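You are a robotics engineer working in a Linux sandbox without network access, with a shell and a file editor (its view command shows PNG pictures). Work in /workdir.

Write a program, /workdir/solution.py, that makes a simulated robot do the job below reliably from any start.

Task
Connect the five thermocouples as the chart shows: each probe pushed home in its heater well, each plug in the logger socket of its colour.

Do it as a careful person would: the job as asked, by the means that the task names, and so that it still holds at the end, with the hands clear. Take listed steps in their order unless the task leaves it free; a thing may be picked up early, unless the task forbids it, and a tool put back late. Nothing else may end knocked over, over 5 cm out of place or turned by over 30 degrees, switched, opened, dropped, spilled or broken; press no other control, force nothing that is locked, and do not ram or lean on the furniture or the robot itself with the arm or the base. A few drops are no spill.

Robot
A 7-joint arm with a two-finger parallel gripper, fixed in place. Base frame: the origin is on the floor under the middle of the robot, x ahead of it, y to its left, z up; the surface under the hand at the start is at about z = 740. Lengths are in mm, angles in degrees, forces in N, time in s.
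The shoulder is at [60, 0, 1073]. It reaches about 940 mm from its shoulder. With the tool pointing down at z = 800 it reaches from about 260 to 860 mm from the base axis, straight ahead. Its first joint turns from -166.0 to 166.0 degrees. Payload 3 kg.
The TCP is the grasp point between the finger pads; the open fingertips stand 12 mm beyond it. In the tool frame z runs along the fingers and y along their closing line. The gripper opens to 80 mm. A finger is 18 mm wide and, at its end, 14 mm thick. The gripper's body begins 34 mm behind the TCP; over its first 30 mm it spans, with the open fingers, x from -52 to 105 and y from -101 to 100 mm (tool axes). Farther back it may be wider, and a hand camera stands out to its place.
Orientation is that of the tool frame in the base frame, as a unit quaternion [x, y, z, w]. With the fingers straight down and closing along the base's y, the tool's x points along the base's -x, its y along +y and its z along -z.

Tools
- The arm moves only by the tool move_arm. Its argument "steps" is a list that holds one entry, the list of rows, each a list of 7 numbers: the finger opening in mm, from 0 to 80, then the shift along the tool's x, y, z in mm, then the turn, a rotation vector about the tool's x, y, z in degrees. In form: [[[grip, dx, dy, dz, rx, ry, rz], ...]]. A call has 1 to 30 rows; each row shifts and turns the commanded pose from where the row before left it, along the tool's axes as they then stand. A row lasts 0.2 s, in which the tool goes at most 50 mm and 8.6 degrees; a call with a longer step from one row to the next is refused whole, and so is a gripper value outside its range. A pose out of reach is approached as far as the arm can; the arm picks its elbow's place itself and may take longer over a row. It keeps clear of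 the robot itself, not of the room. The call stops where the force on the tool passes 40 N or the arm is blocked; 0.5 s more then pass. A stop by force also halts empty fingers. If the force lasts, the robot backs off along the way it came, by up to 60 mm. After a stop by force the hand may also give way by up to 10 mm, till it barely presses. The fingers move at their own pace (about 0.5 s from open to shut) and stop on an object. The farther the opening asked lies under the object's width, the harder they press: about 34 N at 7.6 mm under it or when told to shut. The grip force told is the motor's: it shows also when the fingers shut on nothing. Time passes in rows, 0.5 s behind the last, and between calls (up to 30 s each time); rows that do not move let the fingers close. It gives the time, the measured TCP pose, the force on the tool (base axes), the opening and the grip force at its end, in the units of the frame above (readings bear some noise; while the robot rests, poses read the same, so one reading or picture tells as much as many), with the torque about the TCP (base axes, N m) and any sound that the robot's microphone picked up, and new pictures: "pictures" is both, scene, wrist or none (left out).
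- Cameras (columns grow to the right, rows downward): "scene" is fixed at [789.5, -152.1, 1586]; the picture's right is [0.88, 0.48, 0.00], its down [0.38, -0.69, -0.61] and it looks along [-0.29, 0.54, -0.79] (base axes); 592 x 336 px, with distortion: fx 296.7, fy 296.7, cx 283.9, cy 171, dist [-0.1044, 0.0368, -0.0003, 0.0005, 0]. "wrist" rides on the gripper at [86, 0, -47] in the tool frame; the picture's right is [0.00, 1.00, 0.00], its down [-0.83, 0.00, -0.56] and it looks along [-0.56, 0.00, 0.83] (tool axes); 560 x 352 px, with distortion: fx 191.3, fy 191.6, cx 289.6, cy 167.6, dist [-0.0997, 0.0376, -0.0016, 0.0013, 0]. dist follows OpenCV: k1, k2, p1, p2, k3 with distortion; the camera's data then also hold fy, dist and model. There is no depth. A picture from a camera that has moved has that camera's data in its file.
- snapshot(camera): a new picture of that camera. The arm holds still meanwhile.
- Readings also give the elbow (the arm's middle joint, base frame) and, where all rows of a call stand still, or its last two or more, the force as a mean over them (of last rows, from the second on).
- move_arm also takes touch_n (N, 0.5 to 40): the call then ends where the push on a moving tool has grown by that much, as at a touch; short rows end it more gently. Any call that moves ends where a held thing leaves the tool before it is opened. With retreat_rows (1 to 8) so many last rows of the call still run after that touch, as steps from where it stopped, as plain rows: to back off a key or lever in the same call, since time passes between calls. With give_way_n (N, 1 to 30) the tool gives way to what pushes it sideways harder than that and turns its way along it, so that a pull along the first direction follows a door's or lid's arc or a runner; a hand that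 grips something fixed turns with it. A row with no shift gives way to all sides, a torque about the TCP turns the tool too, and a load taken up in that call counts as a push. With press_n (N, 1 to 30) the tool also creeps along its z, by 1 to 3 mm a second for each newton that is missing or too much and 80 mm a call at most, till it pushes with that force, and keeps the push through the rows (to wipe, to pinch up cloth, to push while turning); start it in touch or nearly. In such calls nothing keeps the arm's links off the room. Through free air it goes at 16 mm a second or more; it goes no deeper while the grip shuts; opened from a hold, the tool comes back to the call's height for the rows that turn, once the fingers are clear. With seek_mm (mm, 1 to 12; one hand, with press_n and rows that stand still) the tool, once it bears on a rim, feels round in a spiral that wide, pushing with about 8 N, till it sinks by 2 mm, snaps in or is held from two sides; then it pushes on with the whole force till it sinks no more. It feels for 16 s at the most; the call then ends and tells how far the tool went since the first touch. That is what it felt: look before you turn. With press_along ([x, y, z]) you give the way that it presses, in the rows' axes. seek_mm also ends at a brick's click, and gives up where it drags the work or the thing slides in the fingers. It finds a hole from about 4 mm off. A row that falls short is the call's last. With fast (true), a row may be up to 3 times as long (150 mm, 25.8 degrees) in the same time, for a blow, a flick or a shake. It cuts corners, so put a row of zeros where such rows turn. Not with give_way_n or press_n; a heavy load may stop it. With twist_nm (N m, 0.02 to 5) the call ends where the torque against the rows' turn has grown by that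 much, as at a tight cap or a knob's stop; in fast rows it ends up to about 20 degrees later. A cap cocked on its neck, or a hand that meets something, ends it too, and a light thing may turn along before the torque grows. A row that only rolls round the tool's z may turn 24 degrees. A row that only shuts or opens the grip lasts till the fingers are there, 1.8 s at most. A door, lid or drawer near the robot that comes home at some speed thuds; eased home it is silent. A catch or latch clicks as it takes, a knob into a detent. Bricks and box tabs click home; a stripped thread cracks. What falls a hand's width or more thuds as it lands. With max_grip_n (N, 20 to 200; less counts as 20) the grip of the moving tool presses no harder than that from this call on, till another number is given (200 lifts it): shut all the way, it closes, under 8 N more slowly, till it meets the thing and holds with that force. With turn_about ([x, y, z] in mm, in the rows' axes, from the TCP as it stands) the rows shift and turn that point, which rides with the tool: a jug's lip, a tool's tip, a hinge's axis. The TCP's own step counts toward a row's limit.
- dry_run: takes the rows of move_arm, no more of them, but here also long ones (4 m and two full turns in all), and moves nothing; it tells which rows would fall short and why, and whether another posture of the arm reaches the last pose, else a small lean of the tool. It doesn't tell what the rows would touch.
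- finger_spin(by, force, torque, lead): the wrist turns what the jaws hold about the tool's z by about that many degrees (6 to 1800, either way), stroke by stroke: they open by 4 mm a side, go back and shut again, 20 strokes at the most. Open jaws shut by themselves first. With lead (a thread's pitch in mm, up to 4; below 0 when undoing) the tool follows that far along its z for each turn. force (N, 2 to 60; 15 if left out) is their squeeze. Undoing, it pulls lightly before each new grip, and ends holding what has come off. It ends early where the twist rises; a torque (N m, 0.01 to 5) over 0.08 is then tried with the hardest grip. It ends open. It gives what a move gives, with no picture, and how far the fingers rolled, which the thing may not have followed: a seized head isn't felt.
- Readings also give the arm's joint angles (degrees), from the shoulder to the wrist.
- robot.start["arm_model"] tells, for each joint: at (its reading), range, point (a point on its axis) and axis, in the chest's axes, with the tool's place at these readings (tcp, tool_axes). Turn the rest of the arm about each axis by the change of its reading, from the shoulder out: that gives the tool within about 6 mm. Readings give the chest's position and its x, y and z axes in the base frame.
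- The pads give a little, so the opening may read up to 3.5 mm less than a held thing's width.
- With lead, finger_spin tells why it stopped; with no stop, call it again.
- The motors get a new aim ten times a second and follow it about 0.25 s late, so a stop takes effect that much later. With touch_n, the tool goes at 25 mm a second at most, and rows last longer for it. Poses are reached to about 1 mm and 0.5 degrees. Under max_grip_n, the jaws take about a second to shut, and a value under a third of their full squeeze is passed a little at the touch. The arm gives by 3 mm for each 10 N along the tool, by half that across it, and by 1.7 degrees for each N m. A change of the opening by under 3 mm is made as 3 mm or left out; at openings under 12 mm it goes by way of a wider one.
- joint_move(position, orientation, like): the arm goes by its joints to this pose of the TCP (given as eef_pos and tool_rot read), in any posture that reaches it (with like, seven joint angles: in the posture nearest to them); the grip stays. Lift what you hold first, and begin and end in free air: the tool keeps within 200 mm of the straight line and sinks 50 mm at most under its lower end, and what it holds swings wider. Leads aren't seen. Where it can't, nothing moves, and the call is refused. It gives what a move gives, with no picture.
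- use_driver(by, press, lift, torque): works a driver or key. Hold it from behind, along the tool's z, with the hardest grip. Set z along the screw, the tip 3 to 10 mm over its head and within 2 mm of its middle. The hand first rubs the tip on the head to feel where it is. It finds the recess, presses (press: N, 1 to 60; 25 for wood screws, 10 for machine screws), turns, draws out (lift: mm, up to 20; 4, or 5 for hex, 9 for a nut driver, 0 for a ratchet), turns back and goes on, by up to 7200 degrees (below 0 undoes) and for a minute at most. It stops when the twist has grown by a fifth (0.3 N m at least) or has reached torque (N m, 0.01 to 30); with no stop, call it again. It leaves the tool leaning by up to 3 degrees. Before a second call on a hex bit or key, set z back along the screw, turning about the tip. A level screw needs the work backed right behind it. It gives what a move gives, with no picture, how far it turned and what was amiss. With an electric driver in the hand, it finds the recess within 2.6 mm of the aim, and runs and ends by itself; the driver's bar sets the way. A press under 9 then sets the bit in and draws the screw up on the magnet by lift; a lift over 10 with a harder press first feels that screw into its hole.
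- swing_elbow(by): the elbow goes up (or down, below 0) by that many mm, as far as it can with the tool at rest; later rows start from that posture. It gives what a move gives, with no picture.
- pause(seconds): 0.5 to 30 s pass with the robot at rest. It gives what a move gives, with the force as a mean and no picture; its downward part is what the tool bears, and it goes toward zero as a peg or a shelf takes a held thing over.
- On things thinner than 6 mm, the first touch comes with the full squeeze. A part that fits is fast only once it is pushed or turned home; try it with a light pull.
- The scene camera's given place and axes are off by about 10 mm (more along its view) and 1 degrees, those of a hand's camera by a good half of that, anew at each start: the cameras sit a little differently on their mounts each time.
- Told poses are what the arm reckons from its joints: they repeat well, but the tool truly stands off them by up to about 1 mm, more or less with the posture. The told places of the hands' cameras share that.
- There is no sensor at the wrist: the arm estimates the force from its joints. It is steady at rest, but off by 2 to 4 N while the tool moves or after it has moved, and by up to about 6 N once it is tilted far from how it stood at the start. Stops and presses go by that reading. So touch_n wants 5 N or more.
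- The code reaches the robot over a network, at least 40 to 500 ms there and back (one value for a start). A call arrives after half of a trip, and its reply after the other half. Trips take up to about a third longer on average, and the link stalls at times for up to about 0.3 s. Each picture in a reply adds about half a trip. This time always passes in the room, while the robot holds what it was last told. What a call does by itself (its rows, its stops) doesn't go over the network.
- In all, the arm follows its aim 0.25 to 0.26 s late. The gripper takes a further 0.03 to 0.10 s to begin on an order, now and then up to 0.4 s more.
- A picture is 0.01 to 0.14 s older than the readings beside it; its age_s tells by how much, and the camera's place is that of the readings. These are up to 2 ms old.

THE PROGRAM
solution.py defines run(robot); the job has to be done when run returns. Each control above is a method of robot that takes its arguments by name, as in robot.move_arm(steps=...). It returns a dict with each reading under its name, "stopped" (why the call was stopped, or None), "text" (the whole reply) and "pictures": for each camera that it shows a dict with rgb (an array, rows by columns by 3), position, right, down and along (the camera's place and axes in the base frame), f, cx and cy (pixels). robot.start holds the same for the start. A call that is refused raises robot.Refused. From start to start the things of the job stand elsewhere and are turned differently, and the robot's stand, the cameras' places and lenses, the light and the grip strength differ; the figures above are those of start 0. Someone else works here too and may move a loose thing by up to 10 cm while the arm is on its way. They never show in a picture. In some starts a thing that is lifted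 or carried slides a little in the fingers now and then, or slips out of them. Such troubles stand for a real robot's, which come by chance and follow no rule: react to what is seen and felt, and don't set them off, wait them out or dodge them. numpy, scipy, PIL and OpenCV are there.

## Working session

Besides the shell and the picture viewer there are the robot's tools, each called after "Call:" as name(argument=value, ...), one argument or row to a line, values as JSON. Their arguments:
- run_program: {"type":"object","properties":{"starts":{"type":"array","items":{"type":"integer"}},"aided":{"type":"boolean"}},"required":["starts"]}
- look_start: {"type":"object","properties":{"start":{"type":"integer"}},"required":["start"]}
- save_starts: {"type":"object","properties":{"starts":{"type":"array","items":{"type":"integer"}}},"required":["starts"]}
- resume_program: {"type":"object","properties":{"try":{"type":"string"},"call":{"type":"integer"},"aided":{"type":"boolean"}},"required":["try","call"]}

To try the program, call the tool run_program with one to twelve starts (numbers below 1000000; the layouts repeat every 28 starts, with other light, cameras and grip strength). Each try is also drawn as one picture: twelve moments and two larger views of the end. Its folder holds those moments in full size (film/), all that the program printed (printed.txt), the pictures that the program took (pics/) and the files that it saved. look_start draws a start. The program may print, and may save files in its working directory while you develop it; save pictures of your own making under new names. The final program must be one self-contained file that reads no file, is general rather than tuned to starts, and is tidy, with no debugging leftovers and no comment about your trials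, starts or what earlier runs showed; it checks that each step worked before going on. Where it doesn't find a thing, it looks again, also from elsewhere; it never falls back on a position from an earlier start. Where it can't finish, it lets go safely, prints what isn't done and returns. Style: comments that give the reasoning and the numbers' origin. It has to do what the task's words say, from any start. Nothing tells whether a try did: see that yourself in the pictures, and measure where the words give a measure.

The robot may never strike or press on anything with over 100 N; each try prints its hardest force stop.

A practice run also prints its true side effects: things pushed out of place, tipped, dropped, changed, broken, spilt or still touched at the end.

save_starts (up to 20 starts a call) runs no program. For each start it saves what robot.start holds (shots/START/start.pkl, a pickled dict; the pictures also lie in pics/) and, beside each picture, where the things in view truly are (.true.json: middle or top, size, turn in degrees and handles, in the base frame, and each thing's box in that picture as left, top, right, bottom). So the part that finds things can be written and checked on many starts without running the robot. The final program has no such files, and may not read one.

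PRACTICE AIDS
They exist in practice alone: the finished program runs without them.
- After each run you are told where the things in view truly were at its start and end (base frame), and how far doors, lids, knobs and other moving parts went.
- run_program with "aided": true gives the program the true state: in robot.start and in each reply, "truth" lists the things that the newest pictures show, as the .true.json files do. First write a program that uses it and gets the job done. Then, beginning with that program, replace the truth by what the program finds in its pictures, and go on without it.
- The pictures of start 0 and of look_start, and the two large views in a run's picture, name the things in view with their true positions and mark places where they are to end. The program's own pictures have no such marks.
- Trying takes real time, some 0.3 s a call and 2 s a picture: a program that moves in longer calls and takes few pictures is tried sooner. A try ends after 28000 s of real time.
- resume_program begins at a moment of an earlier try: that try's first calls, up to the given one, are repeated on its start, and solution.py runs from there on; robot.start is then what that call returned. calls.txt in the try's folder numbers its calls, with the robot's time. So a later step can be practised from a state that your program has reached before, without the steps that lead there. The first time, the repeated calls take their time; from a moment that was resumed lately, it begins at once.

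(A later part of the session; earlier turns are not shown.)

```bash
cd /workdir && ls && wc -l src/*.py && cat src/00_head.py src/10_camera.py src/20_arm.py
```

```text
dev
pics
runs
shots
solution.py
src
start0
v
  142 src/00_head.py
  101 src/10_camera.py
   91 src/20_arm.py
  272 src/30_bench.py
   75 src/35_room.py
  250 src/40_leads.py
  223 src/50_plan.py
  226 src/60_job.py
 1380 total
"""Connect five thermocouples: plugs into the logger, probes into the heater.

Lengths are in mm, angles in degrees, forces in N.
"""
import itertools

import cv2
import numpy as np
from scipy.optimize import least_squares, linear_sum_assignment
from scipy.spatial import cKDTree
from scipy.spatial.transform import Rotation

UP = np.array([0.0, 0.0, 1.0])

# From the robot's description.
TABLE_Z = 740.0
SHOULDER = np.array([60.0, 0.0, 1073.0])
CAMERA_IN_TOOL = np.array([86.0, 0.0, -47.0])
FINGER_TIP = 12.0          # the fingertips stand this far beyond the TCP
FINGER_HALF_WIDTH = 9.0

# Sizes of the equipment, triangulated from hand-camera pictures.
LOGGER_SIZE = (77.0, 256.0, 58.0)      # depth, width, height
SOCKET_PITCH, SOCKET_HEIGHT, PIN_GAP = 47.0, 36.0, 11.1
WELL_PITCH, WELL_HEIGHT = 42.0, 88.3
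WELLS_BEHIND_FACE = 136.0              # only centres the search for the wells
TABLE_EDGE = -180.0                    # the bench top ends this far before the logger
CHART_TILT = 28.0
CHART_ROWS = 211.0 - 39.5 * np.arange(5)          # up the board from its foot
CHART_LEAD, CHART_DIGIT, CHART_SOCKET = -143.0, -25.0, 119.0   # columns

# Hues of the lead colours once the grey bench is made neutral.
HUES = {"yellow": 48.0, "orange": 23.0, "blue": 214.0, "purple": 271.0}
HUE_RANGES = {"yellow": 13.0, "orange": 13.0, "blue": 17.0, "purple": 28.0}
SATURATIONS = {"yellow": 0.55, "orange": 0.55, "blue": 0.48, "purple": 0.36}
COLOURS = ("black",) + tuple(HUES)
MIN_MATCH = 0.5


class Trouble(Exception):
    """A step did not work; the caller looks again and tries another way."""


# ---------------------------------------------------------------- geometry

def unit(v):
    return np.asarray(v, float) / (np.linalg.norm(v) + 1e-12)


def level(azimuth):
    """Horizontal unit vector."""
    a = np.radians(azimuth)
    return np.array([np.cos(a), np.sin(a), 0.0])


def azimuth_of(v):
    return float(np.degrees(np.arctan2(v[1], v[0])))


def wrap(angle):
    return (angle + 180.0) % 360.0 - 180.0


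def turn(rotation_vector):
    return Rotation.from_rotvec(np.radians(rotation_vector)).as_matrix()


def turn_vector(matrix):
    return np.degrees(Rotation.from_matrix(matrix).as_rotvec())


def angle_between(a, b):
    return float(np.degrees(np.arccos(np.clip(unit(a) @ unit(b), -1, 1))))


def span(low, high, step):
    """Evenly spaced values from low to high, at most step apart."""
    return np.linspace(low, high, int(np.ceil(abs(high - low) / step - 1e-9)) + 1)


class Pose:
    """A frame: origin p, and its axes as the columns of R."""

    def __init__(self, p, R):
        self.p, self.R = np.array(p, float), np.array(R, float)

    def __matmul__(self, other):
        return Pose(self.p + self.R @ other.p, self.R @ other.R)

    def inverse(self):
        return Pose(-self.R.T @ self.p, self.R.T)

    def at(self, *local):
        return self.p + self.R @ np.array(local, float)

    def to_world(self, points):
        return np.asarray(points, float) @ self.R.T + self.p

    def to_local(self, points):
        return (np.asarray(points, float) - self.p) @ self.R

    def shifted(self, by):
        return Pose(self.p + by, self.R)

    @property
    def x(self):
        return self.R[:, 0]

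    @property
    def y(self):
        return self.R[:, 1]

    @property
    def z(self):
        return self.R[:, 2]


def upright(p, azimuth):
    """A frame with z up and x along the azimuth."""
    return Pose(p, turn(UP * azimuth))


def tool_axes(heading, lean=0.0, toward=None):
    """Fingers down and the camera looking along the heading; then the
    fingers are leaned toward an azimuth (the heading if none is given)."""
    toward = heading if toward is None else toward
    down = turn(UP * heading) @ np.diag([-1.0, 1.0, -1.0])
    return turn(level(toward - 90.0) * lean) @ down


def heading_and_lean(R):
    """Inverse of tool_axes; the lean comes as a rotation vector."""
    lean = unit(np.cross(-UP, R[:, 2])) * angle_between(-UP, R[:, 2])
    return azimuth_of(-(turn(-lean) @ R)[:, 0]), lean


def camera_pose(eye, heading, lean=0.0, toward=None):
    """The tool pose that puts the hand camera at eye."""
    R = tool_axes(heading, lean, toward)
    return Pose(eye - R @ CAMERA_IN_TOOL, R)


# ---------------------------------------------------------------- pictures

class View:
    """A picture with its camera. mount corrects the told camera pose."""

    def __init__(self, picture, mount=None, tool=None, opening=80.0):
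        self.rgb = np.asarray(picture["rgb"], np.float32)
        axes = np.array([picture[k] for k in ("right", "down", "along")], float).T
        left, _, right = np.linalg.svd(axes)
        self.told = Pose(picture["position"], left @ right)
        self.pose = self.told if mount is None else self.told @ mount
        self.focal = np.array([picture["f"], picture.get("fy", picture["f"])], float)
        self.centre = np.array([picture["cx"], picture["cy"]], float)
        self.dist = np.array(picture.get("dist", np.zeros(5)), float)
        self.tool, self.opening = tool, opening

    def normalised(self, points):
        """Pinhole coordinates; points behind the camera land far outside."""
        c = self.pose.to_local(points)
        n = np.clip(c[..., :2] / np.maximum(c[..., 2:], 1e-3), -4, 4)
        return np.where(c[..., 2:] > 1e-3, n, 4.0)

    def distorted(self, n):
        k1, k2, p1, p2, k3 = self.dist
        x, y = n[..., 0], n[..., 1]
        r2 = x * x + y * y
        radial = 1 + r2 * (k1 + r2 * (k2 + r2 * k3))
        bent = np.stack([x * radial + 2 * p1 * x * y + p2 * (r2 + 2 * x * x),
                         y * radial + 2 * p2 * x * y + p1 * (r2 + 2 * y * y)], -1)
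        return bent * self.focal + self.centre

    def pixels(self, points):
        return self.distorted(self.normalised(points))

    def sample(self, pixels, image=None):
        """Picture values at pixel positions of any shape; 0 off the picture."""
        image = self.rgb if image is None else image
        flat = np.clip(pixels, -9, 9999).reshape(-1, 2).astype(np.float32)
        count = len(flat)
        # remap takes maps of under 32767 columns, hence the folding.
        folded = np.resize(flat, (count // 512 + 1, 512, 2))
        values = cv2.remap(image, folded, None, cv2.INTER_LINEAR)
        tail = image.shape[2:]
        return values.reshape((-1,) + tail)[:count].reshape(pixels.shape[:-1] + tail)

    def at(self, points, image=None):
        return self.sample(self.pixels(points), image)


def grid(origin, across, down, xs, ys):
    """Points of a plane, laid out as a picture of len(ys) rows."""
    return origin + xs[None, :, None] * across + ys[:, None, None] * down


def hue_and_chroma(rgb):
    """Hue, and the spread of the channels. Mixing with grey keeps the hue."""
    flat = np.ascontiguousarray(rgb, np.float32).reshape(-1, 1, 3)
    hue = cv2.cvtColor(flat, cv2.COLOR_RGB2HSV)[..., 0].reshape(rgb.shape[:-1])
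    return hue, rgb.max(-1) - rgb.min(-1)


def name_colours(patches):
    """Names five white-balanced patches, each colour used once."""
    hue, chroma = hue_and_chroma(np.asarray(patches))
    strength = np.clip(chroma / 0.2, 0, 1)
    cost = np.stack([strength] + [1 - strength + np.abs(wrap(hue - h)) / 60
                                  for h in HUES.values()], 1)
    rows, columns = linear_sum_assignment(cost ** 2)
    if cost[rows, columns].max() > 0.8:
        raise Trouble("the five colours cannot be told apart")
    return [COLOURS[c] for c in columns]


def best_match(image, template):
    """Normalised correlation: best score and where the template's middle lies."""
    scores = cv2.matchTemplate(np.float32(image), np.float32(template), cv2.TM_CCOEFF_NORMED)
    _, score, _, (column, row) = cv2.minMaxLoc(np.nan_to_num(scores))
    return score, (row + template.shape[0] // 2, column + template.shape[1] // 2)


def find_hole(view, guess, across, down, radius, reach):
    """Middle of a dark round hole near guess on a plane, or None."""
    step = 0.25
    xs = span(-reach - radius - 2, reach + radius + 2, step)
    x, y = np.meshgrid(xs, xs)
    bright = view.at(grid(guess, across, down, xs, xs)).max(-1)
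    blob = (cv2.GaussianBlur(bright, (0, 0), 0.6 * radius / step)
            - cv2.GaussianBlur(bright, (0, 0), radius / step))
    blob[np.hypot(x, y) > reach] = 0
    cx, cy = x.flat[blob.argmin()], y.flat[blob.argmin()]
    for _ in range(4):
        r = np.hypot(x - cx, y - cy)
        ground = np.median(bright[(r > radius + 1) & (r < radius + 2)])
        core = bright[r < 1.2].mean()
        if core >= 0.8 * ground:
            return None
        weight = np.clip(0.75 * ground + 0.25 * core - bright, 0, None) * (r < radius + 1.5)
        cx, cy = (weight * x).sum() / weight.sum(), (weight * y).sum() / weight.sum()
    return guess + cx * across + cy * down


# ---------------------------------------------------------------- the arm

class Arm:
    """Moves along paths of poses and keeps the latest readings."""

    def __init__(self, robot):
        self.robot = robot
        self.mount = Pose(np.zeros(3), np.eye(3))
        self.grip = float(np.clip(robot.start["gripper_width"], 0, 80))
        self.heading = 0.0
        self.heard = ""
        self.take(robot.start)
        # The last joint reads 0 when the camera looks away from the shoulder.
        turned = azimuth_of(self.pose.p - SHOULDER) - self.joints[6]
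        self.heading = turned + wrap(self.heading - turned)

    def take(self, reply):
        self.reply = reply
        self.pose = Pose(reply["eef_pos"], Rotation.from_quat(reply["tool_rot"]).as_matrix())
        self.force = np.array(reply["wrist_force"], float)
        self.opening = float(reply["gripper_width"])
        self.joints = np.array(reply["joint angles"], float)
        # The heading is not wrapped: it tells which way round the wrist is wound.
        self.heading += wrap(heading_and_lean(self.pose.R)[0] - self.heading)
        self.heard += str(reply.get("heard") or "")
        return reply

    def poses(self, path, step, swing):
        """(pose, heading) along a path, at most step mm and swing degrees apart.
        A stop is a Pose, or (Pose, heading) to say which way round to turn."""
        first, heading = self.pose, self.heading
        for stop in path:
            goal, wound = stop if isinstance(stop, tuple) else (stop, heading)
            (_, lean0), (facing, lean1) = heading_and_lean(first.R), heading_and_lean(goal.R)
            change = wound + wrap(facing - wound) - heading
            # The 1.15 covers the coupling of lean and heading.
            angle = 1.15 * np.hypot(change, np.linalg.norm(lean1 - lean0))
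            count = int(np.ceil(max(np.linalg.norm(goal.p - first.p) / step, angle / swing) - 1e-6))
            for t in np.arange(1, count + 1) / max(count, 1):
                yield (Pose(first.p + t * (goal.p - first.p),
                            turn(lean0 + t * (lean1 - lean0)) @ tool_axes(heading + t * change)),
                       heading + t * change)
            first, heading = goal, heading + change

    def rows(self, path, step, swing):
        poses = [self.pose] + [pose for pose, _ in self.poses(path, step, swing)]
        steps = [a.inverse() @ b for a, b in zip(poses, poses[1:])]
        return [[float(self.grip)] + s.p.tolist() + turn_vector(s.R).tolist() for s in steps]

    def move(self, *path, step=45.0, swing=8.4, settle=0, pictures="none", **options):
        """Follows the path; returns why it was stopped, or None."""
        rows = self.rows(path, step, swing)
        rows += [[float(self.grip)] + [0.0] * 6] * max(settle, not rows)
        # 20 rows turn by under 180 degrees, so take() can follow the winding.
        for first in range(0, len(rows), 20):
            last = first + 20 >= len(rows)
            self.take(self.robot.move_arm(steps=[rows[first:first + 20]],
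                                          pictures=pictures if last else "none", **options))
            if self.reply["stopped"]:
                break
        return self.reply["stopped"]

    def can_follow(self, *path):
        for coarse in (2, 3, 5, 9):
            rows = self.rows(path, 50.0 * coarse, 8.4 * coarse)
            if len(rows) <= 30:
                break
        try:
            reply = self.robot.dry_run(steps=[rows])
        except self.robot.Refused:
            return False
        return "row" not in str(reply.get("would fall short") or "")

    def set_grip(self, opening, **options):
        self.grip = float(opening)
        self.move(settle=1, **options)

    def look(self, *path):
        """A hand-camera view at the path's end. Two still rows let the arm
        come to rest, as a picture is older than the pose told with it."""
        if self.move(*path, settle=2, pictures="wrist"):
            raise Trouble("the hand met something on its way to a viewpoint")
        return self.view()

    def view(self):
        picture = (self.reply.get("pictures") or {}).get("wrist")
        if picture is None:
            picture = self.robot.snapshot(camera="wrist")["pictures"]["wrist"]
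        return View(picture, self.mount, self.pose, self.opening)
```

```bash
cd /workdir && cat src/30_bench.py src/35_room.py
```

```text
# ---------------------------------------------------------------- the bench
# The logger's frame lies on the table under its middle socket, the heater's
# under its middle well; x points away from the sockets' side, y to the left.

SOCKET_HOLES = np.array([[[0.0, (2 - i) * SOCKET_PITCH + side * PIN_GAP / 2, SOCKET_HEIGHT]
                          for side in (1, -1)] for i in range(5)])
WELLS = np.array([[0.0, (2 - i) * WELL_PITCH, WELL_HEIGHT] for i in range(5)])


def spot_logger(view, around, reach, azimuths, step):
    """Rough logger pose from its lid: dark, with a pale green display at the
    right end. Returns (score, pose), the score being 1 at best."""
    xs = span(-reach, reach, step)
    ground = grid(np.array([around[0], around[1], TABLE_Z + LOGGER_SIZE[2]]),
                  level(0), level(90), xs, xs)
    rgb = view.at(ground)
    shown = rgb.min(-1) > 0
    rgb = np.log(np.where(shown[..., None], rgb, np.median(view.rgb, (0, 1))) + 8)
    grey, green = rgb.mean(-1), rgb[..., 1] - rgb[..., [0, 2]].mean(-1)
    outward = (ground - SHOULDER)[..., :2]
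    distance = np.linalg.norm(outward, axis=-1)
    ks = step * np.arange(-(150 // step), 150 // step + 1)

    def mean(image, part):
        return cv2.filter2D(image, -1, np.float32(part / part.sum()))

    best = (-1.0, None)
    for azimuth in azimuths:
        x, y, _ = np.moveaxis(upright(np.zeros(3), azimuth).to_local(
            grid(np.zeros(3), level(0), level(90), ks, ks)), -1, 0)
        display = (abs(x - 4) < 12) & (abs(y + 80) < 27)
        lid = (abs(x) < 35) & (abs(y) < 126) & ~((abs(x - 4) < 18) & (abs(y + 80) < 33))
        front = (x < -40) & (x > -50) & (abs(y) < 126)
        sides = [lid & side for side in (y > -47, y < -113, (y < -47) & (x > 22), (y < -47) & (x < -14))]
        shade = mean(grey, lid)
        # The divisors are the contrasts of a clear view, in log brightness.
        cues = [(mean(grey, display) - np.max([mean(grey, side) for side in sides], 0)) / 0.6,
                (mean(green, display) - np.max([mean(green, side) for side in sides], 0)) / 0.1,
                (mean(grey, front) - shade) / 0.35]
        uneven = np.sqrt(np.clip(mean(grey * grey, lid) - shade ** 2, 0, None))
        usable = (distance > 300) & (distance < 850) & (outward @ level(azimuth)[:2] > 0.3 * distance)
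        score = np.prod(np.tanh(1.5 * np.clip(cues, 0, None)), 0) * np.exp(-2 * uneven) * usable
        row, column = np.unravel_index(score.argmax(), score.shape)
        if score[row, column] > best[0]:
            face = ground[row, column] - level(azimuth) * LOGGER_SIZE[0] / 2
            best = (float(score[row, column]), upright(face - UP * LOGGER_SIZE[2], azimuth))
    return best


def see_sockets(view, logger):
    """Pairs of (hole in the logger's frame, its pixel)."""
    xs, ys = span(-140, 140, 0.5), span(-30, 30, 0.5)
    face = grid(logger.at(0, 0, SOCKET_HEIGHT), -logger.y, -UP, xs, ys)
    darkest = view.at(face).min(-1)      # all five colours are dark in this
    x, y = np.meshgrid(span(-120, 120, 0.5), span(-14, 14, 0.5))
    patches = ~((abs((x + SOCKET_PITCH / 2) % SOCKET_PITCH - SOCKET_PITCH / 2) < 17.5)
                & (abs(y) < 10) & (abs(x) < 112))
    score, (row, column) = best_match(darkest, patches)
    if score < 0.4:
        return []
    found = []
    for holes in SOCKET_HOLES:
        near = grid(face[row, column] + logger.y * holes[:, 1].mean(), -logger.y, -UP,
                    span(-31, 31, 0.5), span(-18, 18, 0.5))
        score, place = best_match(view.at(near).min(-1), patches[:, abs(x[0]) <= 22])
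        middles = [find_hole(view, near[place] + logger.y * side * PIN_GAP / 2,
                             -logger.y, -UP, 2.8, 2.5) for side in (1, -1)]
        if score > 0.5 and all(m is not None for m in middles) and np.linalg.norm(
                middles[0] - middles[1] - logger.y * PIN_GAP) < 1.5:
            found += [(hole, view.pixels(m)) for hole, m in zip(holes, middles)]
    return found


def see_wells(view, heater, reach):
    """Pairs of (well in the heater's frame, its pixel). A well is dark inside
    a wholly bright ring, which tells it from the numerals beside it."""
    xs, ys = span(-100 - reach, 100 + reach, 1.0), span(-reach - 25, reach + 25, 1.0)
    top = grid(heater.at(0, 0, WELL_HEIGHT), -heater.y, -heater.x, xs, ys)
    grey = view.at(top).mean(-1)
    r = np.hypot(*np.meshgrid(np.arange(-12, 13), np.arange(-12, 13)))
    ring = cv2.erode(grey, np.uint8((r > 7.5) & (r < 11)))
    spots = np.clip(1 - grey / (ring + 1), 0, 0.4) * (grey > 0)
    spots = cv2.dilate(spots, np.ones((3, 7), np.uint8))
    best = (0.0, None)
    rows, columns = np.meshgrid(np.flatnonzero(abs(ys) <= reach), np.flatnonzero(abs(xs) <= reach))
    for slant in np.radians(span(-12, 12, 1.0)):
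        r = rows[..., None] + np.int32(np.round(-WELLS[:, 1] * np.sin(slant)))
        c = columns[..., None] + np.int32(np.round(-WELLS[:, 1] * np.cos(slant)))
        total = spots[r, c].sum(-1)
        k = np.unravel_index(total.argmax(), total.shape)
        if total[k] > best[0]:
            best = (total[k], top[r[k], c[k]])
    if best[0] < 0.6:
        return []
    middles = [find_hole(view, p, heater.y, heater.x, 3.2, 5.0) for p in best[1]]
    return [(well, view.pixels(m)) for well, m in zip(WELLS, middles) if m is not None]


def adjust(sightings, logger, heater):
    """Fits the hand camera's mount and both boxes' poses to the holes seen.
    sightings holds (view, 0 for the logger or 1 for the heater, pairs)."""
    def unpack(v):
        boxes = [upright(box.p * [1, 1, 0] + [w[0], w[1], TABLE_Z + v[12]], azimuth_of(box.x) + w[2])
                 for box, w in ((logger, v[6:9]), (heater, v[9:12]))]
        return Pose(v[:3], turn(v[3:6])), boxes

    def misfit(v):
        mount, boxes = unpack(v)
        errors = []
        for view, box, pairs in sightings:
            view.pose = view.told @ mount
            points, pixels = (np.array(a) for a in zip(*pairs))
            errors.append((view.pixels(boxes[box].to_world(points)) - pixels).ravel())
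        return np.concatenate(errors)

    # Priors: the mount is off by about 6 mm and 0.6 degrees, the table by
    # little, the boxes by anything; 0.4 px is what a hole's place is good for.
    prior = 0.4 / np.array([6, 6, 6, 0.6, 0.6, 0.6, 99, 99, 30, 99, 99, 30, 0.5])
    fit = least_squares(lambda v: np.r_[misfit(v), v * prior], np.zeros(13),
                        loss="soft_l1", f_scale=0.4)
    mount, boxes = unpack(fit.x)
    return mount, *boxes, float(np.median(np.abs(misfit(fit.x))))


def numeral(number):
    """The numerals 1 to 5 as strokes, 29 mm high, at 1 px to the mm."""
    strokes = {
        1: [[(-7, -8), (0, -13), (1, -13), (1, 12)], [(-8, 12), (9, 12)]],
        2: [[(-8, -8), (-5, -12), (0, -13), (5, -12), (8, -7), (5, -1), (-5, 7), (-8, 12), (9, 12)]],
        3: [[(-8, -9), (-4, -13), (3, -13), (7, -9), (6, -3), (-1, -1), (6, 1), (8, 6),
             (5, 11), (0, 13), (-5, 11), (-8, 8)]],
        4: [[(5, 13), (5, -13), (3, -13), (-9, 6), (10, 6)]],
        5: [[(8, -12), (-6, -12), (-7, 0), (0, -3), (6, -1), (8, 5), (6, 10), (0, 13),
             (-5, 11), (-8, 8)]]}
    image = np.ones((37, 31), np.float32)
    cv2.polylines(image, [np.int32(s) + np.int32([15, 18]) for s in strokes[number]], False, 0, 3)
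    return cv2.GaussianBlur(image, (0, 0), 1.5)


def read_chart(view, heater):
    """Returns the chart's pose (the middle of its foot) and {colour: well}."""
    slope = np.array([np.sin(np.radians(CHART_TILT)), 0, np.cos(np.radians(CHART_TILT))])

    def board(across, up):
        return grid(np.zeros(3), level(-90), slope, np.array(across, float),
                    np.array(up, float)).reshape(-1, 3)

    # The ten colour patches (85 and 51 mm wide, 25 high) against the paper.
    edges = np.array([CHART_LEAD - 42, CHART_LEAD + 42, CHART_SOCKET - 25, CHART_SOCKET + 25])
    inward = np.array([1, -1, 1, -1])
    ink = board(edges + 6 * inward, np.r_[CHART_ROWS - 7, CHART_ROWS + 7])
    paper = np.r_[board(edges - 8 * inward, np.r_[CHART_ROWS - 7, CHART_ROWS + 7]),
                  board(edges + 6 * inward, np.r_[CHART_ROWS - 18, CHART_ROWS + 18])]
    darkest = np.log(view.rgb.min(-1) + 30)
    chroma = view.rgb.max(-1) - view.rgb.min(-1)

    def score(places, azimuth):
        R = turn(UP * azimuth)
        on, off = (view.pixels(places[:, None] + points @ R.T) for points in (ink, paper))
        dark, light = view.sample(on, darkest), view.sample(off, darkest)
        colour = view.sample(on, chroma).mean(1) - view.sample(off, chroma).mean(1)
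        return (light.mean(1) - dark.mean(1) - light.std(1) + colour / 100) * (dark.min(1) > 0)

    place, azimuth = heater.at(190, 0, 0), azimuth_of(heater.x)
    for depth, width, swing, step in ((160, 260, 30, 8.0), (12, 12, 4, 1.5)):
        places = grid(place, heater.x, heater.y, span(-depth, depth, step),
                      span(-width, width, step)).reshape(-1, 3)
        azimuths = azimuth + span(-swing, swing, step / 3)
        scores = np.array([score(places, a) for a in azimuths])
        i, j = np.unravel_index(scores.argmax(), scores.shape)
        place, azimuth = places[j], azimuths[i]
    chart = upright(place, azimuth)

    white = np.median(view.at(chart.to_world(paper)), 0)
    colours = name_colours([np.median(view.at(chart.to_world(
        board(edges + 5 * inward, [row - 7, row, row + 7]))), 0) / white for row in CHART_ROWS])
    likeness = np.zeros((5, 5))
    for i, row in enumerate(CHART_ROWS):
        cell = grid(chart.to_world(board([CHART_DIGIT], [row])[0]), -chart.y,
                    -chart.R @ slope, span(-21, 21, 1.0), span(-23, 23, 1.0))
        likeness[i] = [best_match(view.at(cell).mean(-1), numeral(n))[0] for n in range(1, 6)]
    rows, wells = linear_sum_assignment(-likeness)
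    if likeness[rows, wells].min() < 0.6 or (likeness.argmax(1) != wells).sum() > 1:
        raise Trouble("the chart cannot be read from here")
    return chart, dict(zip(colours, wells.tolist()))


class Bench:
    """Finds the logger, heater and chart, and calibrates the hand camera."""

    def __init__(self, arm):
        self.arm = arm
        for guess in self.guesses():
            try:
                self.measure(guess)
                return
            except Trouble as trouble:
                print("looking again:", trouble)
        raise Trouble("the logger, the heater or the chart was not found")

    def guesses(self):
        """Rough logger poses: from the first pictures, then from a sweep."""
        def spot(view):
            return spot_logger(view, SHOULDER, 1000, span(-174, 180, 6), 5.0)

        for camera in ("wrist", "scene"):
            score, pose = spot(View(self.arm.robot.start["pictures"][camera]))
            if score > 0.15:
                yield pose
        ahead = azimuth_of(self.arm.pose.p - SHOULDER)
        for azimuth in ahead + np.array([0, 40, 80, 20, -40, -80]):
            high = Pose(SHOULDER + level(azimuth) * 430, tool_axes(azimuth))
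            score, pose = spot(self.arm.look((high, azimuth)))
            if score > 0.15:
                yield pose

    def look_from(self, frame, eye, swing=0.0, lean=0.0):
        heading = azimuth_of(frame.x) + swing
        stop = (camera_pose(frame.at(*eye), heading, lean), heading)
        if not self.arm.can_follow(stop):
            raise Trouble("a viewpoint is out of reach")
        return self.arm.look(stop)

    def measure(self, logger):
        # From 330 mm up the hand clears everything, however poor the guess.
        high = self.look_from(logger, (-130, 0, 330))
        score, logger = spot_logger(high, logger.p, 330, azimuth_of(logger.x) + span(-20, 20, 4), 3.0)
        score, logger = spot_logger(high, logger.p, 210, azimuth_of(logger.x) + span(-3, 3, 1), 1.5)
        if score < 0.25:
            raise Trouble("no logger where it was expected")
        self.logger, self.heater = logger, logger.shifted(logger.x * WELLS_BEHIND_FACE)
        self.sightings = []
        # Turning the hand between views parts the mount's error from the boxes' places.
        front = self.look_from(self.logger, (-140, 0, 180))
        self.add(front, 0, see_sockets(front, self.logger), 6)
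        for eye, swing in (((-115, -75, 180), 35), ((-115, 75, 180), -35)):
            view = self.look_from(self.logger, eye, swing)
            self.add(view, 0, see_sockets(view, self.logger), 4)
        above = self.look_from(self.logger, (35, 0, 235))
        self.add(above, 1, see_wells(above, self.heater, 40), 5)
        high.pose = high.told @ self.arm.mount
        self.add(high, 0, see_sockets(high, self.logger), 0)
        self.add(high, 1, see_wells(high, self.heater, 4), 0)

        beside = [[0, side * 13.5, SOCKET_HEIGHT + z] for side in (1, -1) for z in (-5, 0, 5)]
        white = np.median(front.at(self.logger.to_world(
            [[0, k * SOCKET_PITCH, z] for k in (-1.5, -0.5, 0.5, 1.5) for z in (12, 18)])), 0)
        names = name_colours([np.median(front.at(self.logger.to_world(beside) + self.logger.y * y), 0)
                              / white for y in SOCKET_HOLES[..., 1].mean(1)])
        self.socket_of = {name: i for i, name in enumerate(names)}
        self.read()

    def add(self, view, box, pairs, needed):
        if len(pairs) < needed:
            raise Trouble("too few socket holes or wells in view")
        if pairs:
            self.sightings.append((view, box, pairs))
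            mount, logger, heater, misfit = adjust(self.sightings, self.logger, self.heater)
            if misfit > 0.8:
                raise Trouble("the views of the logger and heater disagree")
            self.arm.mount, self.logger, self.heater, self.misfit = mount, logger, heater, misfit

    def read(self):
        for eye, lean in (((-40, 0, 260), 32), ((-70, 70, 280), 30), ((-70, -70, 280), 30)):
            try:
                self.chart, self.well_of = read_chart(self.look_from(self.heater, eye, 0, lean), self.heater)
                return
            except Trouble as trouble:
                print("looking again:", trouble)
        raise Trouble("the chart was not read")


# ---------------------------------------------------------------- room to move

class Box:
    """A solid between two corners in a frame."""

    def __init__(self, frame, low, high):
        low, high = np.array(low, float), np.array(high, float)
        self.pose = Pose(frame.to_world((low + high) / 2), frame.R)
        self.half = np.abs(high - low) / 2

    def distance(self, points):
        """From the surface; below 0 inside."""
        beyond = np.abs(self.pose.to_local(points)) - self.half
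        return np.linalg.norm(np.maximum(beyond, 0), axis=-1) + np.minimum(beyond.max(-1), 0)

    def depth(self, eye, rays, margin=0.0):
        """How far each ray runs before it meets the box; inf if it misses."""
        start, way = self.pose.to_local(eye), rays @ self.pose.R + 1e-9
        near, far = -np.inf, np.inf
        for k in range(3):
            middle, half = -start[k] / way[..., k], (self.half[k] + margin) / np.abs(way[..., k])
            near, far = np.maximum(near, middle - half), np.minimum(far, middle + half)
        return np.where((near < far) & (far > 0), near, np.inf)


def fixtures(bench):
    """The equipment as boxes."""
    depth, width, height = LOGGER_SIZE
    board = bench.chart @ Pose(np.zeros(3), turn([0, CHART_TILT, 0]))
    return {"logger": Box(bench.logger, (0, -width / 2, 0), (depth, width / 2, height)),
            "logger lugs": Box(bench.logger, (28, -152, 0), (54, 152, 5)),
            "heater base": Box(bench.heater, (-58, -129, 0), (51, 129, 42)),
            "heater lugs": Box(bench.heater, (-13, -152, 0), (13, 152, 5)),
            "heater": Box(bench.heater, (-39, -116, 0), (33, 116, WELL_HEIGHT)),
            "chart": Box(board, (-3, -215, 0), (110, 215, 305))}


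def slab(xs, ys, z, step=11.0):
    return np.array([(x, y, z) for x in span(*xs, step) for y in span(*ys, step)])


def finger_points(opening):
    """The fingers in the tool frame; they thicken from 14 to 26 mm upward."""
    return np.concatenate([
        slab((-FINGER_HALF_WIDTH, FINGER_HALF_WIDTH), side * (opening / 2 + np.array([0, thick])), z, 7)
        for side in (1, -1) for z, thick in ((FINGER_TIP, 14), (3, 14), (-6, 15), (-20, 22), (-32, 26))])


# The rest of the hand in the tool frame, in slices: the described envelope,
# filled in from scene pictures of the hand.
HAND_POINTS = np.concatenate(
    [slab((-half, half), (-102, 102), z)                                   # body
     for z, half in ((-34, 13), (-42, 20), (-56, 24), (-70, 26), (-85, 30), (-100, 32))]
    + [slab((-54, -25), (-21, 21), z) for z in (-44, -60, -75, -90)]       # cable box
    + [slab(xs, (-17, 17), z)                                              # camera
       for z, xs in ((-51, (98, 105)), (-61, (86, 110)), (-71, (72, 117)), (-88, (35, 95)))]
    + [slab((-50, 50), (-50, 50), z, 25) for z in (-125, -160, -200, -250)])   # wrist


def in_reach(pose):
    """The wrist joint lies 207 mm behind the TCP and 88 mm off the tool's
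    axis (from arm_model); the stretched arm gets it 715 mm from the shoulder."""
    flange = pose.at(0, 0, -207) - SHOULDER
    along = flange @ pose.z
    return 190 < np.hypot(along, np.linalg.norm(flange - along * pose.z) - 88) < 695


def winding(pose):
    """The unwrapped heading at which the last joint (-209 to 119 degrees)
    gives this pose with some room to spare, or None."""
    outward = azimuth_of(pose.at(0, 0, -207) - SHOULDER)
    beyond = wrap(heading_and_lean(pose.R)[0] - outward - 45)
    return outward + 45 + beyond if abs(beyond) < 156 else None
```

```bash
cd /workdir && cat src/40_leads.py
```

```text
# ---------------------------------------------------------------- the leads

class Shape:
    """The coloured body of a plug or probe. Its frame lies in its middle,
    with x toward the metal nose (pins or tip) and the cable at the other end."""

    def __init__(self, name, half, nose, outline):
        self.name, self.half, self.nose = name, np.array(half), nose
        self.corners = np.array(outline, float)


RELIEF, CABLE_RADIUS, CABLE_LENGTH = 8.0, 1.75, 400.0
# Sizes from hand-camera pictures; the edges are rounded by about a millimetre.
PLUG = Shape("plug", (17.0, 12.5, 6.5), 15.0,
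             [np.multiply(signs, np.array([16.2, 11.7, 5.7]) + 0.8 * face)
              for signs in itertools.product((1, -1), repeat=3) for face in np.eye(3)])
PROBE = Shape("probe", (22.5, 7.0, 7.0), 36.0,
              [(end * x, r * np.cos(a), r * np.sin(a)) for end in (1, -1)
               for x, r in ((22.5, 6.2), (21.7, 7.0)) for a in np.radians(np.arange(0, 360, 15))])


class Part:
    """A plug or probe as seen; match is 1 where its outline fits perfectly."""

    def __init__(self, colour, shape, pose, match=0.0):
        self.colour, self.shape, self.pose, self.match = colour, shape, pose, match

    @property
    def tail(self):
        return self.pose.at(-self.shape.half[0] - RELIEF, 0, 0)

    def box(self):
        return Box(self.pose, -self.shape.half - [RELIEF, 0, 0], self.shape.half)


class Sight:
    """One hand-camera view, sorted into how much each pixel looks like each
    lead (0 to 1; NaN where the view cannot tell)."""

    def __init__(self, view, bench, holding=False):
        self.view = view
        rows, columns = view.rgb.shape[:2]
        pixels = np.dstack(np.meshgrid(np.arange(columns), np.arange(rows))).astype(float)
        flat = (pixels - view.centre) / view.focal
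        for _ in range(6):
            flat += 0.8 * (pixels - view.distorted(flat)) / view.focal
        eye, rays = view.pose.p, np.dstack([flat, np.ones((rows, columns))]) @ view.pose.R.T

        def shows(box, margin):
            return np.isfinite(box.depth(eye, rays, margin))

        on = {name: shows(box, 2.0) for name, box in fixtures(bench).items()}
        inner = view.opening / 2
        hand = shows(Box(view.tool, (-30, -104, -100), (20, 104, -34)), 1.0)
        for side in (1, -1):
            hand |= shows(Box(view.tool, (-10, side * inner, -9), (10, side * (inner + 14), 12)), 1.0)
            hand |= shows(Box(view.tool, (-10, side * (inner + 4), -34), (10, side * (inner + 27), -6)), 1.0)
        ground = bench.logger.to_local(
            eye + rays * ((eye[2] - TABLE_Z) / np.maximum(-rays[..., 2:], 1e-3)))
        near = (ground[..., 0] < 380) & (np.abs(ground[..., 1]) < 640)
        table = near & (ground[..., 0] > TABLE_EDGE) & ~hand & ~np.any(list(on.values()), 0)

        # The grey top gives the white balance and, smoothed, the local light.
        if table.mean() > 0.08:
            bench.grey = np.median(view.rgb[table], 0)
        rgb = view.rgb / bench.grey
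        hue, chroma = hue_and_chroma(rgb)
        grey, strength = rgb.mean(-1), chroma / (rgb.max(-1) + 0.15)
        bare = np.float32(table & (strength < 0.1) & (grey > 0.6))
        light = ((cv2.GaussianBlur(grey * bare, (0, 0), 14) + 1e-3)
                 / (cv2.GaussianBlur(bare, (0, 0), 14) + 1e-3))
        self.rgb = rgb
        # Black has a third of the top's brightness; shadows keep over three quarters.
        self.looks = {name: np.clip((strength - 0.07) / (SATURATIONS[name] - 0.07), 0, 1)
                      * np.clip((HUE_RANGES[name] - np.abs(wrap(hue - middle))) / 4 + 0.5, 0, 1)
                      for name, middle in HUES.items()}
        self.looks["black"] = (np.clip((0.82 - grey / light) / 0.38, 0, 1)
                               * np.clip((0.3 - strength) / 0.12, 0, 1))
        for name, image in self.looks.items():
            y = (2 - bench.socket_of[name]) * SOCKET_PITCH
            patch = Box(bench.logger, (0, y - 18, SOCKET_HEIGHT - 11), (0, y + 18, SOCKET_HEIGHT + 11))
            hidden = ~table if name == "black" else (on["chart"] & ~on["heater"]) | shows(patch, 1.5)
            image[hidden if holding else hidden | hand] = np.nan
            self.looks[name] = np.float32(image)

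    def sample(self, colour, pixels):
        rows, columns = self.rgb.shape[:2]
        inside = ((pixels >= 0) & (pixels <= [columns - 1, rows - 1])).all(-1)
        return np.where(inside, self.view.sample(pixels, self.looks[colour]), np.nan)

    def outline(self, shape, pose):
        """Points on the body's outline (in its frame), their pixels and normals."""
        corners = self.view.pixels(pose.to_world(shape.corners))
        ring = cv2.convexHull(np.float32(corners), returnPoints=False).ravel()
        ring = np.r_[ring, ring[0]]
        sides = np.diff(corners[ring], axis=0)
        lengths = np.linalg.norm(sides, axis=1) + 1e-6
        around = np.r_[0, np.cumsum(lengths)]
        stations = (np.arange(64) + 0.5) / 64 * around[-1]
        points = np.stack([np.interp(stations, around, c) for c in shape.corners[ring].T], 1)
        side = np.searchsorted(around, stations) - 1
        normals = sides[side, ::-1] * [1, -1] / lengths[side, None]
        return points, self.view.pixels(pose.to_world(points)), normals

    def edges(self, part, reach):
        """Where the part's colour ends, within reach pixels of its outline:
        the outline's points, the edge pixels, the normals and the contrasts."""
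        points, pixels, normals = self.outline(part.shape, part.pose)
        offsets = np.arange(-reach - 2.5, reach + 2.6, 0.5)
        profile = self.sample(part.colour, pixels[:, None] + offsets[:, None] * normals[:, None])
        windows = np.lib.stride_tricks.sliding_window_view(profile, 11, axis=1)
        steps = windows[..., :4].mean(-1) - windows[..., -4:].mean(-1)
        best = np.nan_to_num(steps - 0.03 * np.abs(offsets[5:-5]), nan=-9).argmax(1)
        each = np.arange(len(best))
        falls = np.clip(-np.diff(windows[each, best], axis=1), 0, None) ** 2 + 1e-6
        shift = offsets[5 + best] + falls @ np.arange(-2.25, 2.5, 0.5) / falls.sum(1)
        known = np.isfinite(steps[:, steps.shape[1] // 2])
        return (points[known], (pixels + shift[:, None] * normals)[known], normals[known],
                np.clip(steps[each, best][known], 0, 1))


def fit_part(sights, guess, slack, reaches):
    """Moves a part till its outline lies on the edges seen. slack is how far
    the guess may be off along and about its own axes."""
    slack = np.array(slack, float)
    part, v = Part(guess.colour, guess.shape, guess.pose), np.zeros(6)

    def moved(v):
        return guess.pose @ Pose(v[:3], turn(v[3:]))

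    for reach in reaches:
        found = [(sight.view, *sight.edges(part, reach)) for sight in sights]

        def misfit(v):
            pose = moved(v)
            return np.concatenate([((view.pixels(pose.to_world(points)) - edge) * normals).sum(1)
                                   for view, points, edge, normals, _ in found])

        contrast = np.concatenate([f[-1] for f in found])
        for _ in range(3):
            errors = misfit(v)
            slopes = np.stack([(misfit(v + 0.01 * d) - errors) / 0.01 for d in np.eye(6)], 1)
            weights = contrast ** 2 / (1 + (errors / (0.25 * reach + 0.2)) ** 2)
            v = v - np.linalg.solve(slopes.T * weights @ slopes + np.diag(slack ** -2),
                                    slopes.T @ (weights * errors) + v / slack ** 2)
        part.pose = moved(v)
    contrast = np.concatenate([sight.edges(part, 0.5)[-1] for sight in sights])
    # An outline that is mostly hidden proves little.
    part.match = float(contrast.sum() / max(len(contrast), 32 * min(len(sights), 3)))
    return part


class Scene:
    """The leads as several views taken together show them."""

    def __init__(self, sights, bench):
        self.sights, self.bench = sights, bench

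    def looks(self, colour, points, unknown=0.0):
        """How much the points look like a lead in all views that show them.
        One view tells no depth, so above the table it takes two."""
        values = np.array([s.sample(colour, s.view.pixels(points)) for s in self.sights])
        count = np.isfinite(values).sum(0)
        mean = np.nansum(np.sqrt(np.abs(values)), 0) / np.maximum(count, 1)
        return np.where(count > (points[..., 2] > TABLE_Z + 9), mean ** 2, unknown)

    def spots(self, colour, shape, height):
        """Poses of the most likely bodies lying level at this height."""
        step, logger = 2.0, self.bench.logger
        plane = grid(logger.at(0, 0, height), logger.x, logger.y,
                     span(TABLE_EDGE - 20, 330, step), span(-620, 620, step))
        seen = np.float32(self.looks(colour, plane))
        x, y = np.meshgrid(*[step * np.arange(-16, 17)] * 2)
        yaws, scores = np.arange(0, 180, 10), []
        for yaw in yaws:
            c, s, _ = level(yaw)
            beyond = np.maximum(abs(c * x + s * y) - shape.half[0], abs(c * y - s * x) - shape.half[1])
            # The middle of a plug is left out, as its letter is printed there.
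            rim, around = (beyond < -0.5) & (beyond > -7.5), (beyond > 3) & (beyond < 7)
            scores.append(cv2.filter2D(seen, -1, np.float32(rim / rim.sum() - around / around.sum())))
        score, yaw = np.max(scores, 0), yaws[np.argmax(scores, 0)]
        for _ in range(4):
            best = np.unravel_index(score.argmax(), score.shape)
            if score[best] < 0.33:
                return
            yield upright(plane[best], azimuth_of(logger.x) + yaw[best])
            score[np.linalg.norm(plane - plane[best], axis=-1) < 18] = 0

    def find(self, colour, shape):
        """The part on the table, else on top of the equipment, else None."""
        def fit(shape, pose):
            slack = (9, 9, 6, 2 if shape is PLUG else 0.01, 12 if floor else 2, 20)
            return fit_part(self.sights, Part(colour, shape, pose), slack, (4, 3, 2, 1.5))

        other = PROBE if shape is PLUG else PLUG
        for floor in (0.0, LOGGER_SIZE[2], WELL_HEIGHT, 20.0, 41.0):
            fits = [fit(shape, pose) for pose in self.spots(colour, shape, floor + shape.half[2])]
            for part in sorted(fits, key=lambda part: -part.match):
                if (part.match > MIN_MATCH and part.pose.p[2] > TABLE_Z + 2
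                        and part.match > fit(other, part.pose).match):
                    return self.right_way_round(part)
        return None

    def right_way_round(self, part):
        """The body is the same both ways; the black strain relief and the
        cable behind it mark its back end."""
        def evidence(way):
            relief = way.tail + way.pose.x * np.array([[2.0], [4.0]])
            return self.looks("black", relief, 0.4).mean() + 3 * self.follow(way, 60)[1].mean()

        turned = Part(part.colour, part.shape, part.pose @ upright(np.zeros(3), 180), part.match)
        return max((part, turned), key=evidence)

    def follow(self, part, length):
        """Traces the cable from a part in 5 mm steps, keeping the 150 best
        smooth curves. Returns the best one and how well each point is seen."""
        step, lowest = 5.0, TABLE_Z + CABLE_RADIUS
        bends = np.radians([(a, b) for a in (-30, -16, -7, 0, 7, 16, 30) for b in (-22, -8, 0, 8, 22)])
        paths, ways = part.tail[None, None], -part.pose.x[None]
        seen, totals = np.ones((1, 1)), np.zeros(1)
        for _ in range(int(length / step)):
            left = np.cross(UP + 1e-3, ways)
            left /= np.linalg.norm(left, axis=1, keepdims=True)
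            turned = (ways[:, None] + bends[:, :1] * left[:, None]
                      + bends[:, 1:] * np.cross(ways, left)[:, None]).reshape(-1, 3)
            parent = np.repeat(np.arange(len(ways)), len(bends))
            ends = paths[parent, -1]
            turned[:, 2] = np.maximum(turned[:, 2], (lowest - ends[:, 2]) / step)
            turned /= np.linalg.norm(turned, axis=1, keepdims=True)
            ends = ends + step * turned
            looks = self.looks(part.colour, ends, 0.12)
            gain = (np.sqrt(looks) - 2.0 * (1 - (turned * ways[parent]).sum(1))
                    - 0.012 * np.minimum(ends[:, 2] - lowest, 6))
            order = np.argsort(-(totals[parent] + gain))
            cells = np.round(np.c_[ends / 1.5, turned * 4][order]) @ (41.0 ** np.arange(6))
            keep = order[np.sort(np.unique(cells, return_index=True)[1])[:150]]
            paths = np.concatenate([paths[parent[keep]], ends[keep, None]], 1)
            seen = np.c_[seen[parent[keep]], looks[keep]]
            ways, totals = turned[keep], totals[parent[keep]] + gain[keep]
        return paths[0], seen[0]

    def cable(self, part):
        """The cable from a part, up to where 40 mm of it are not seen."""
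        points, seen = self.follow(part, CABLE_LENGTH - 30)
        good = np.flatnonzero(seen > 0.2)
        gaps = np.flatnonzero(np.diff(good) > 8)
        last = good[gaps[0] if len(gaps) else -1]
        return points[:last + 1], seen[:last + 1]
```

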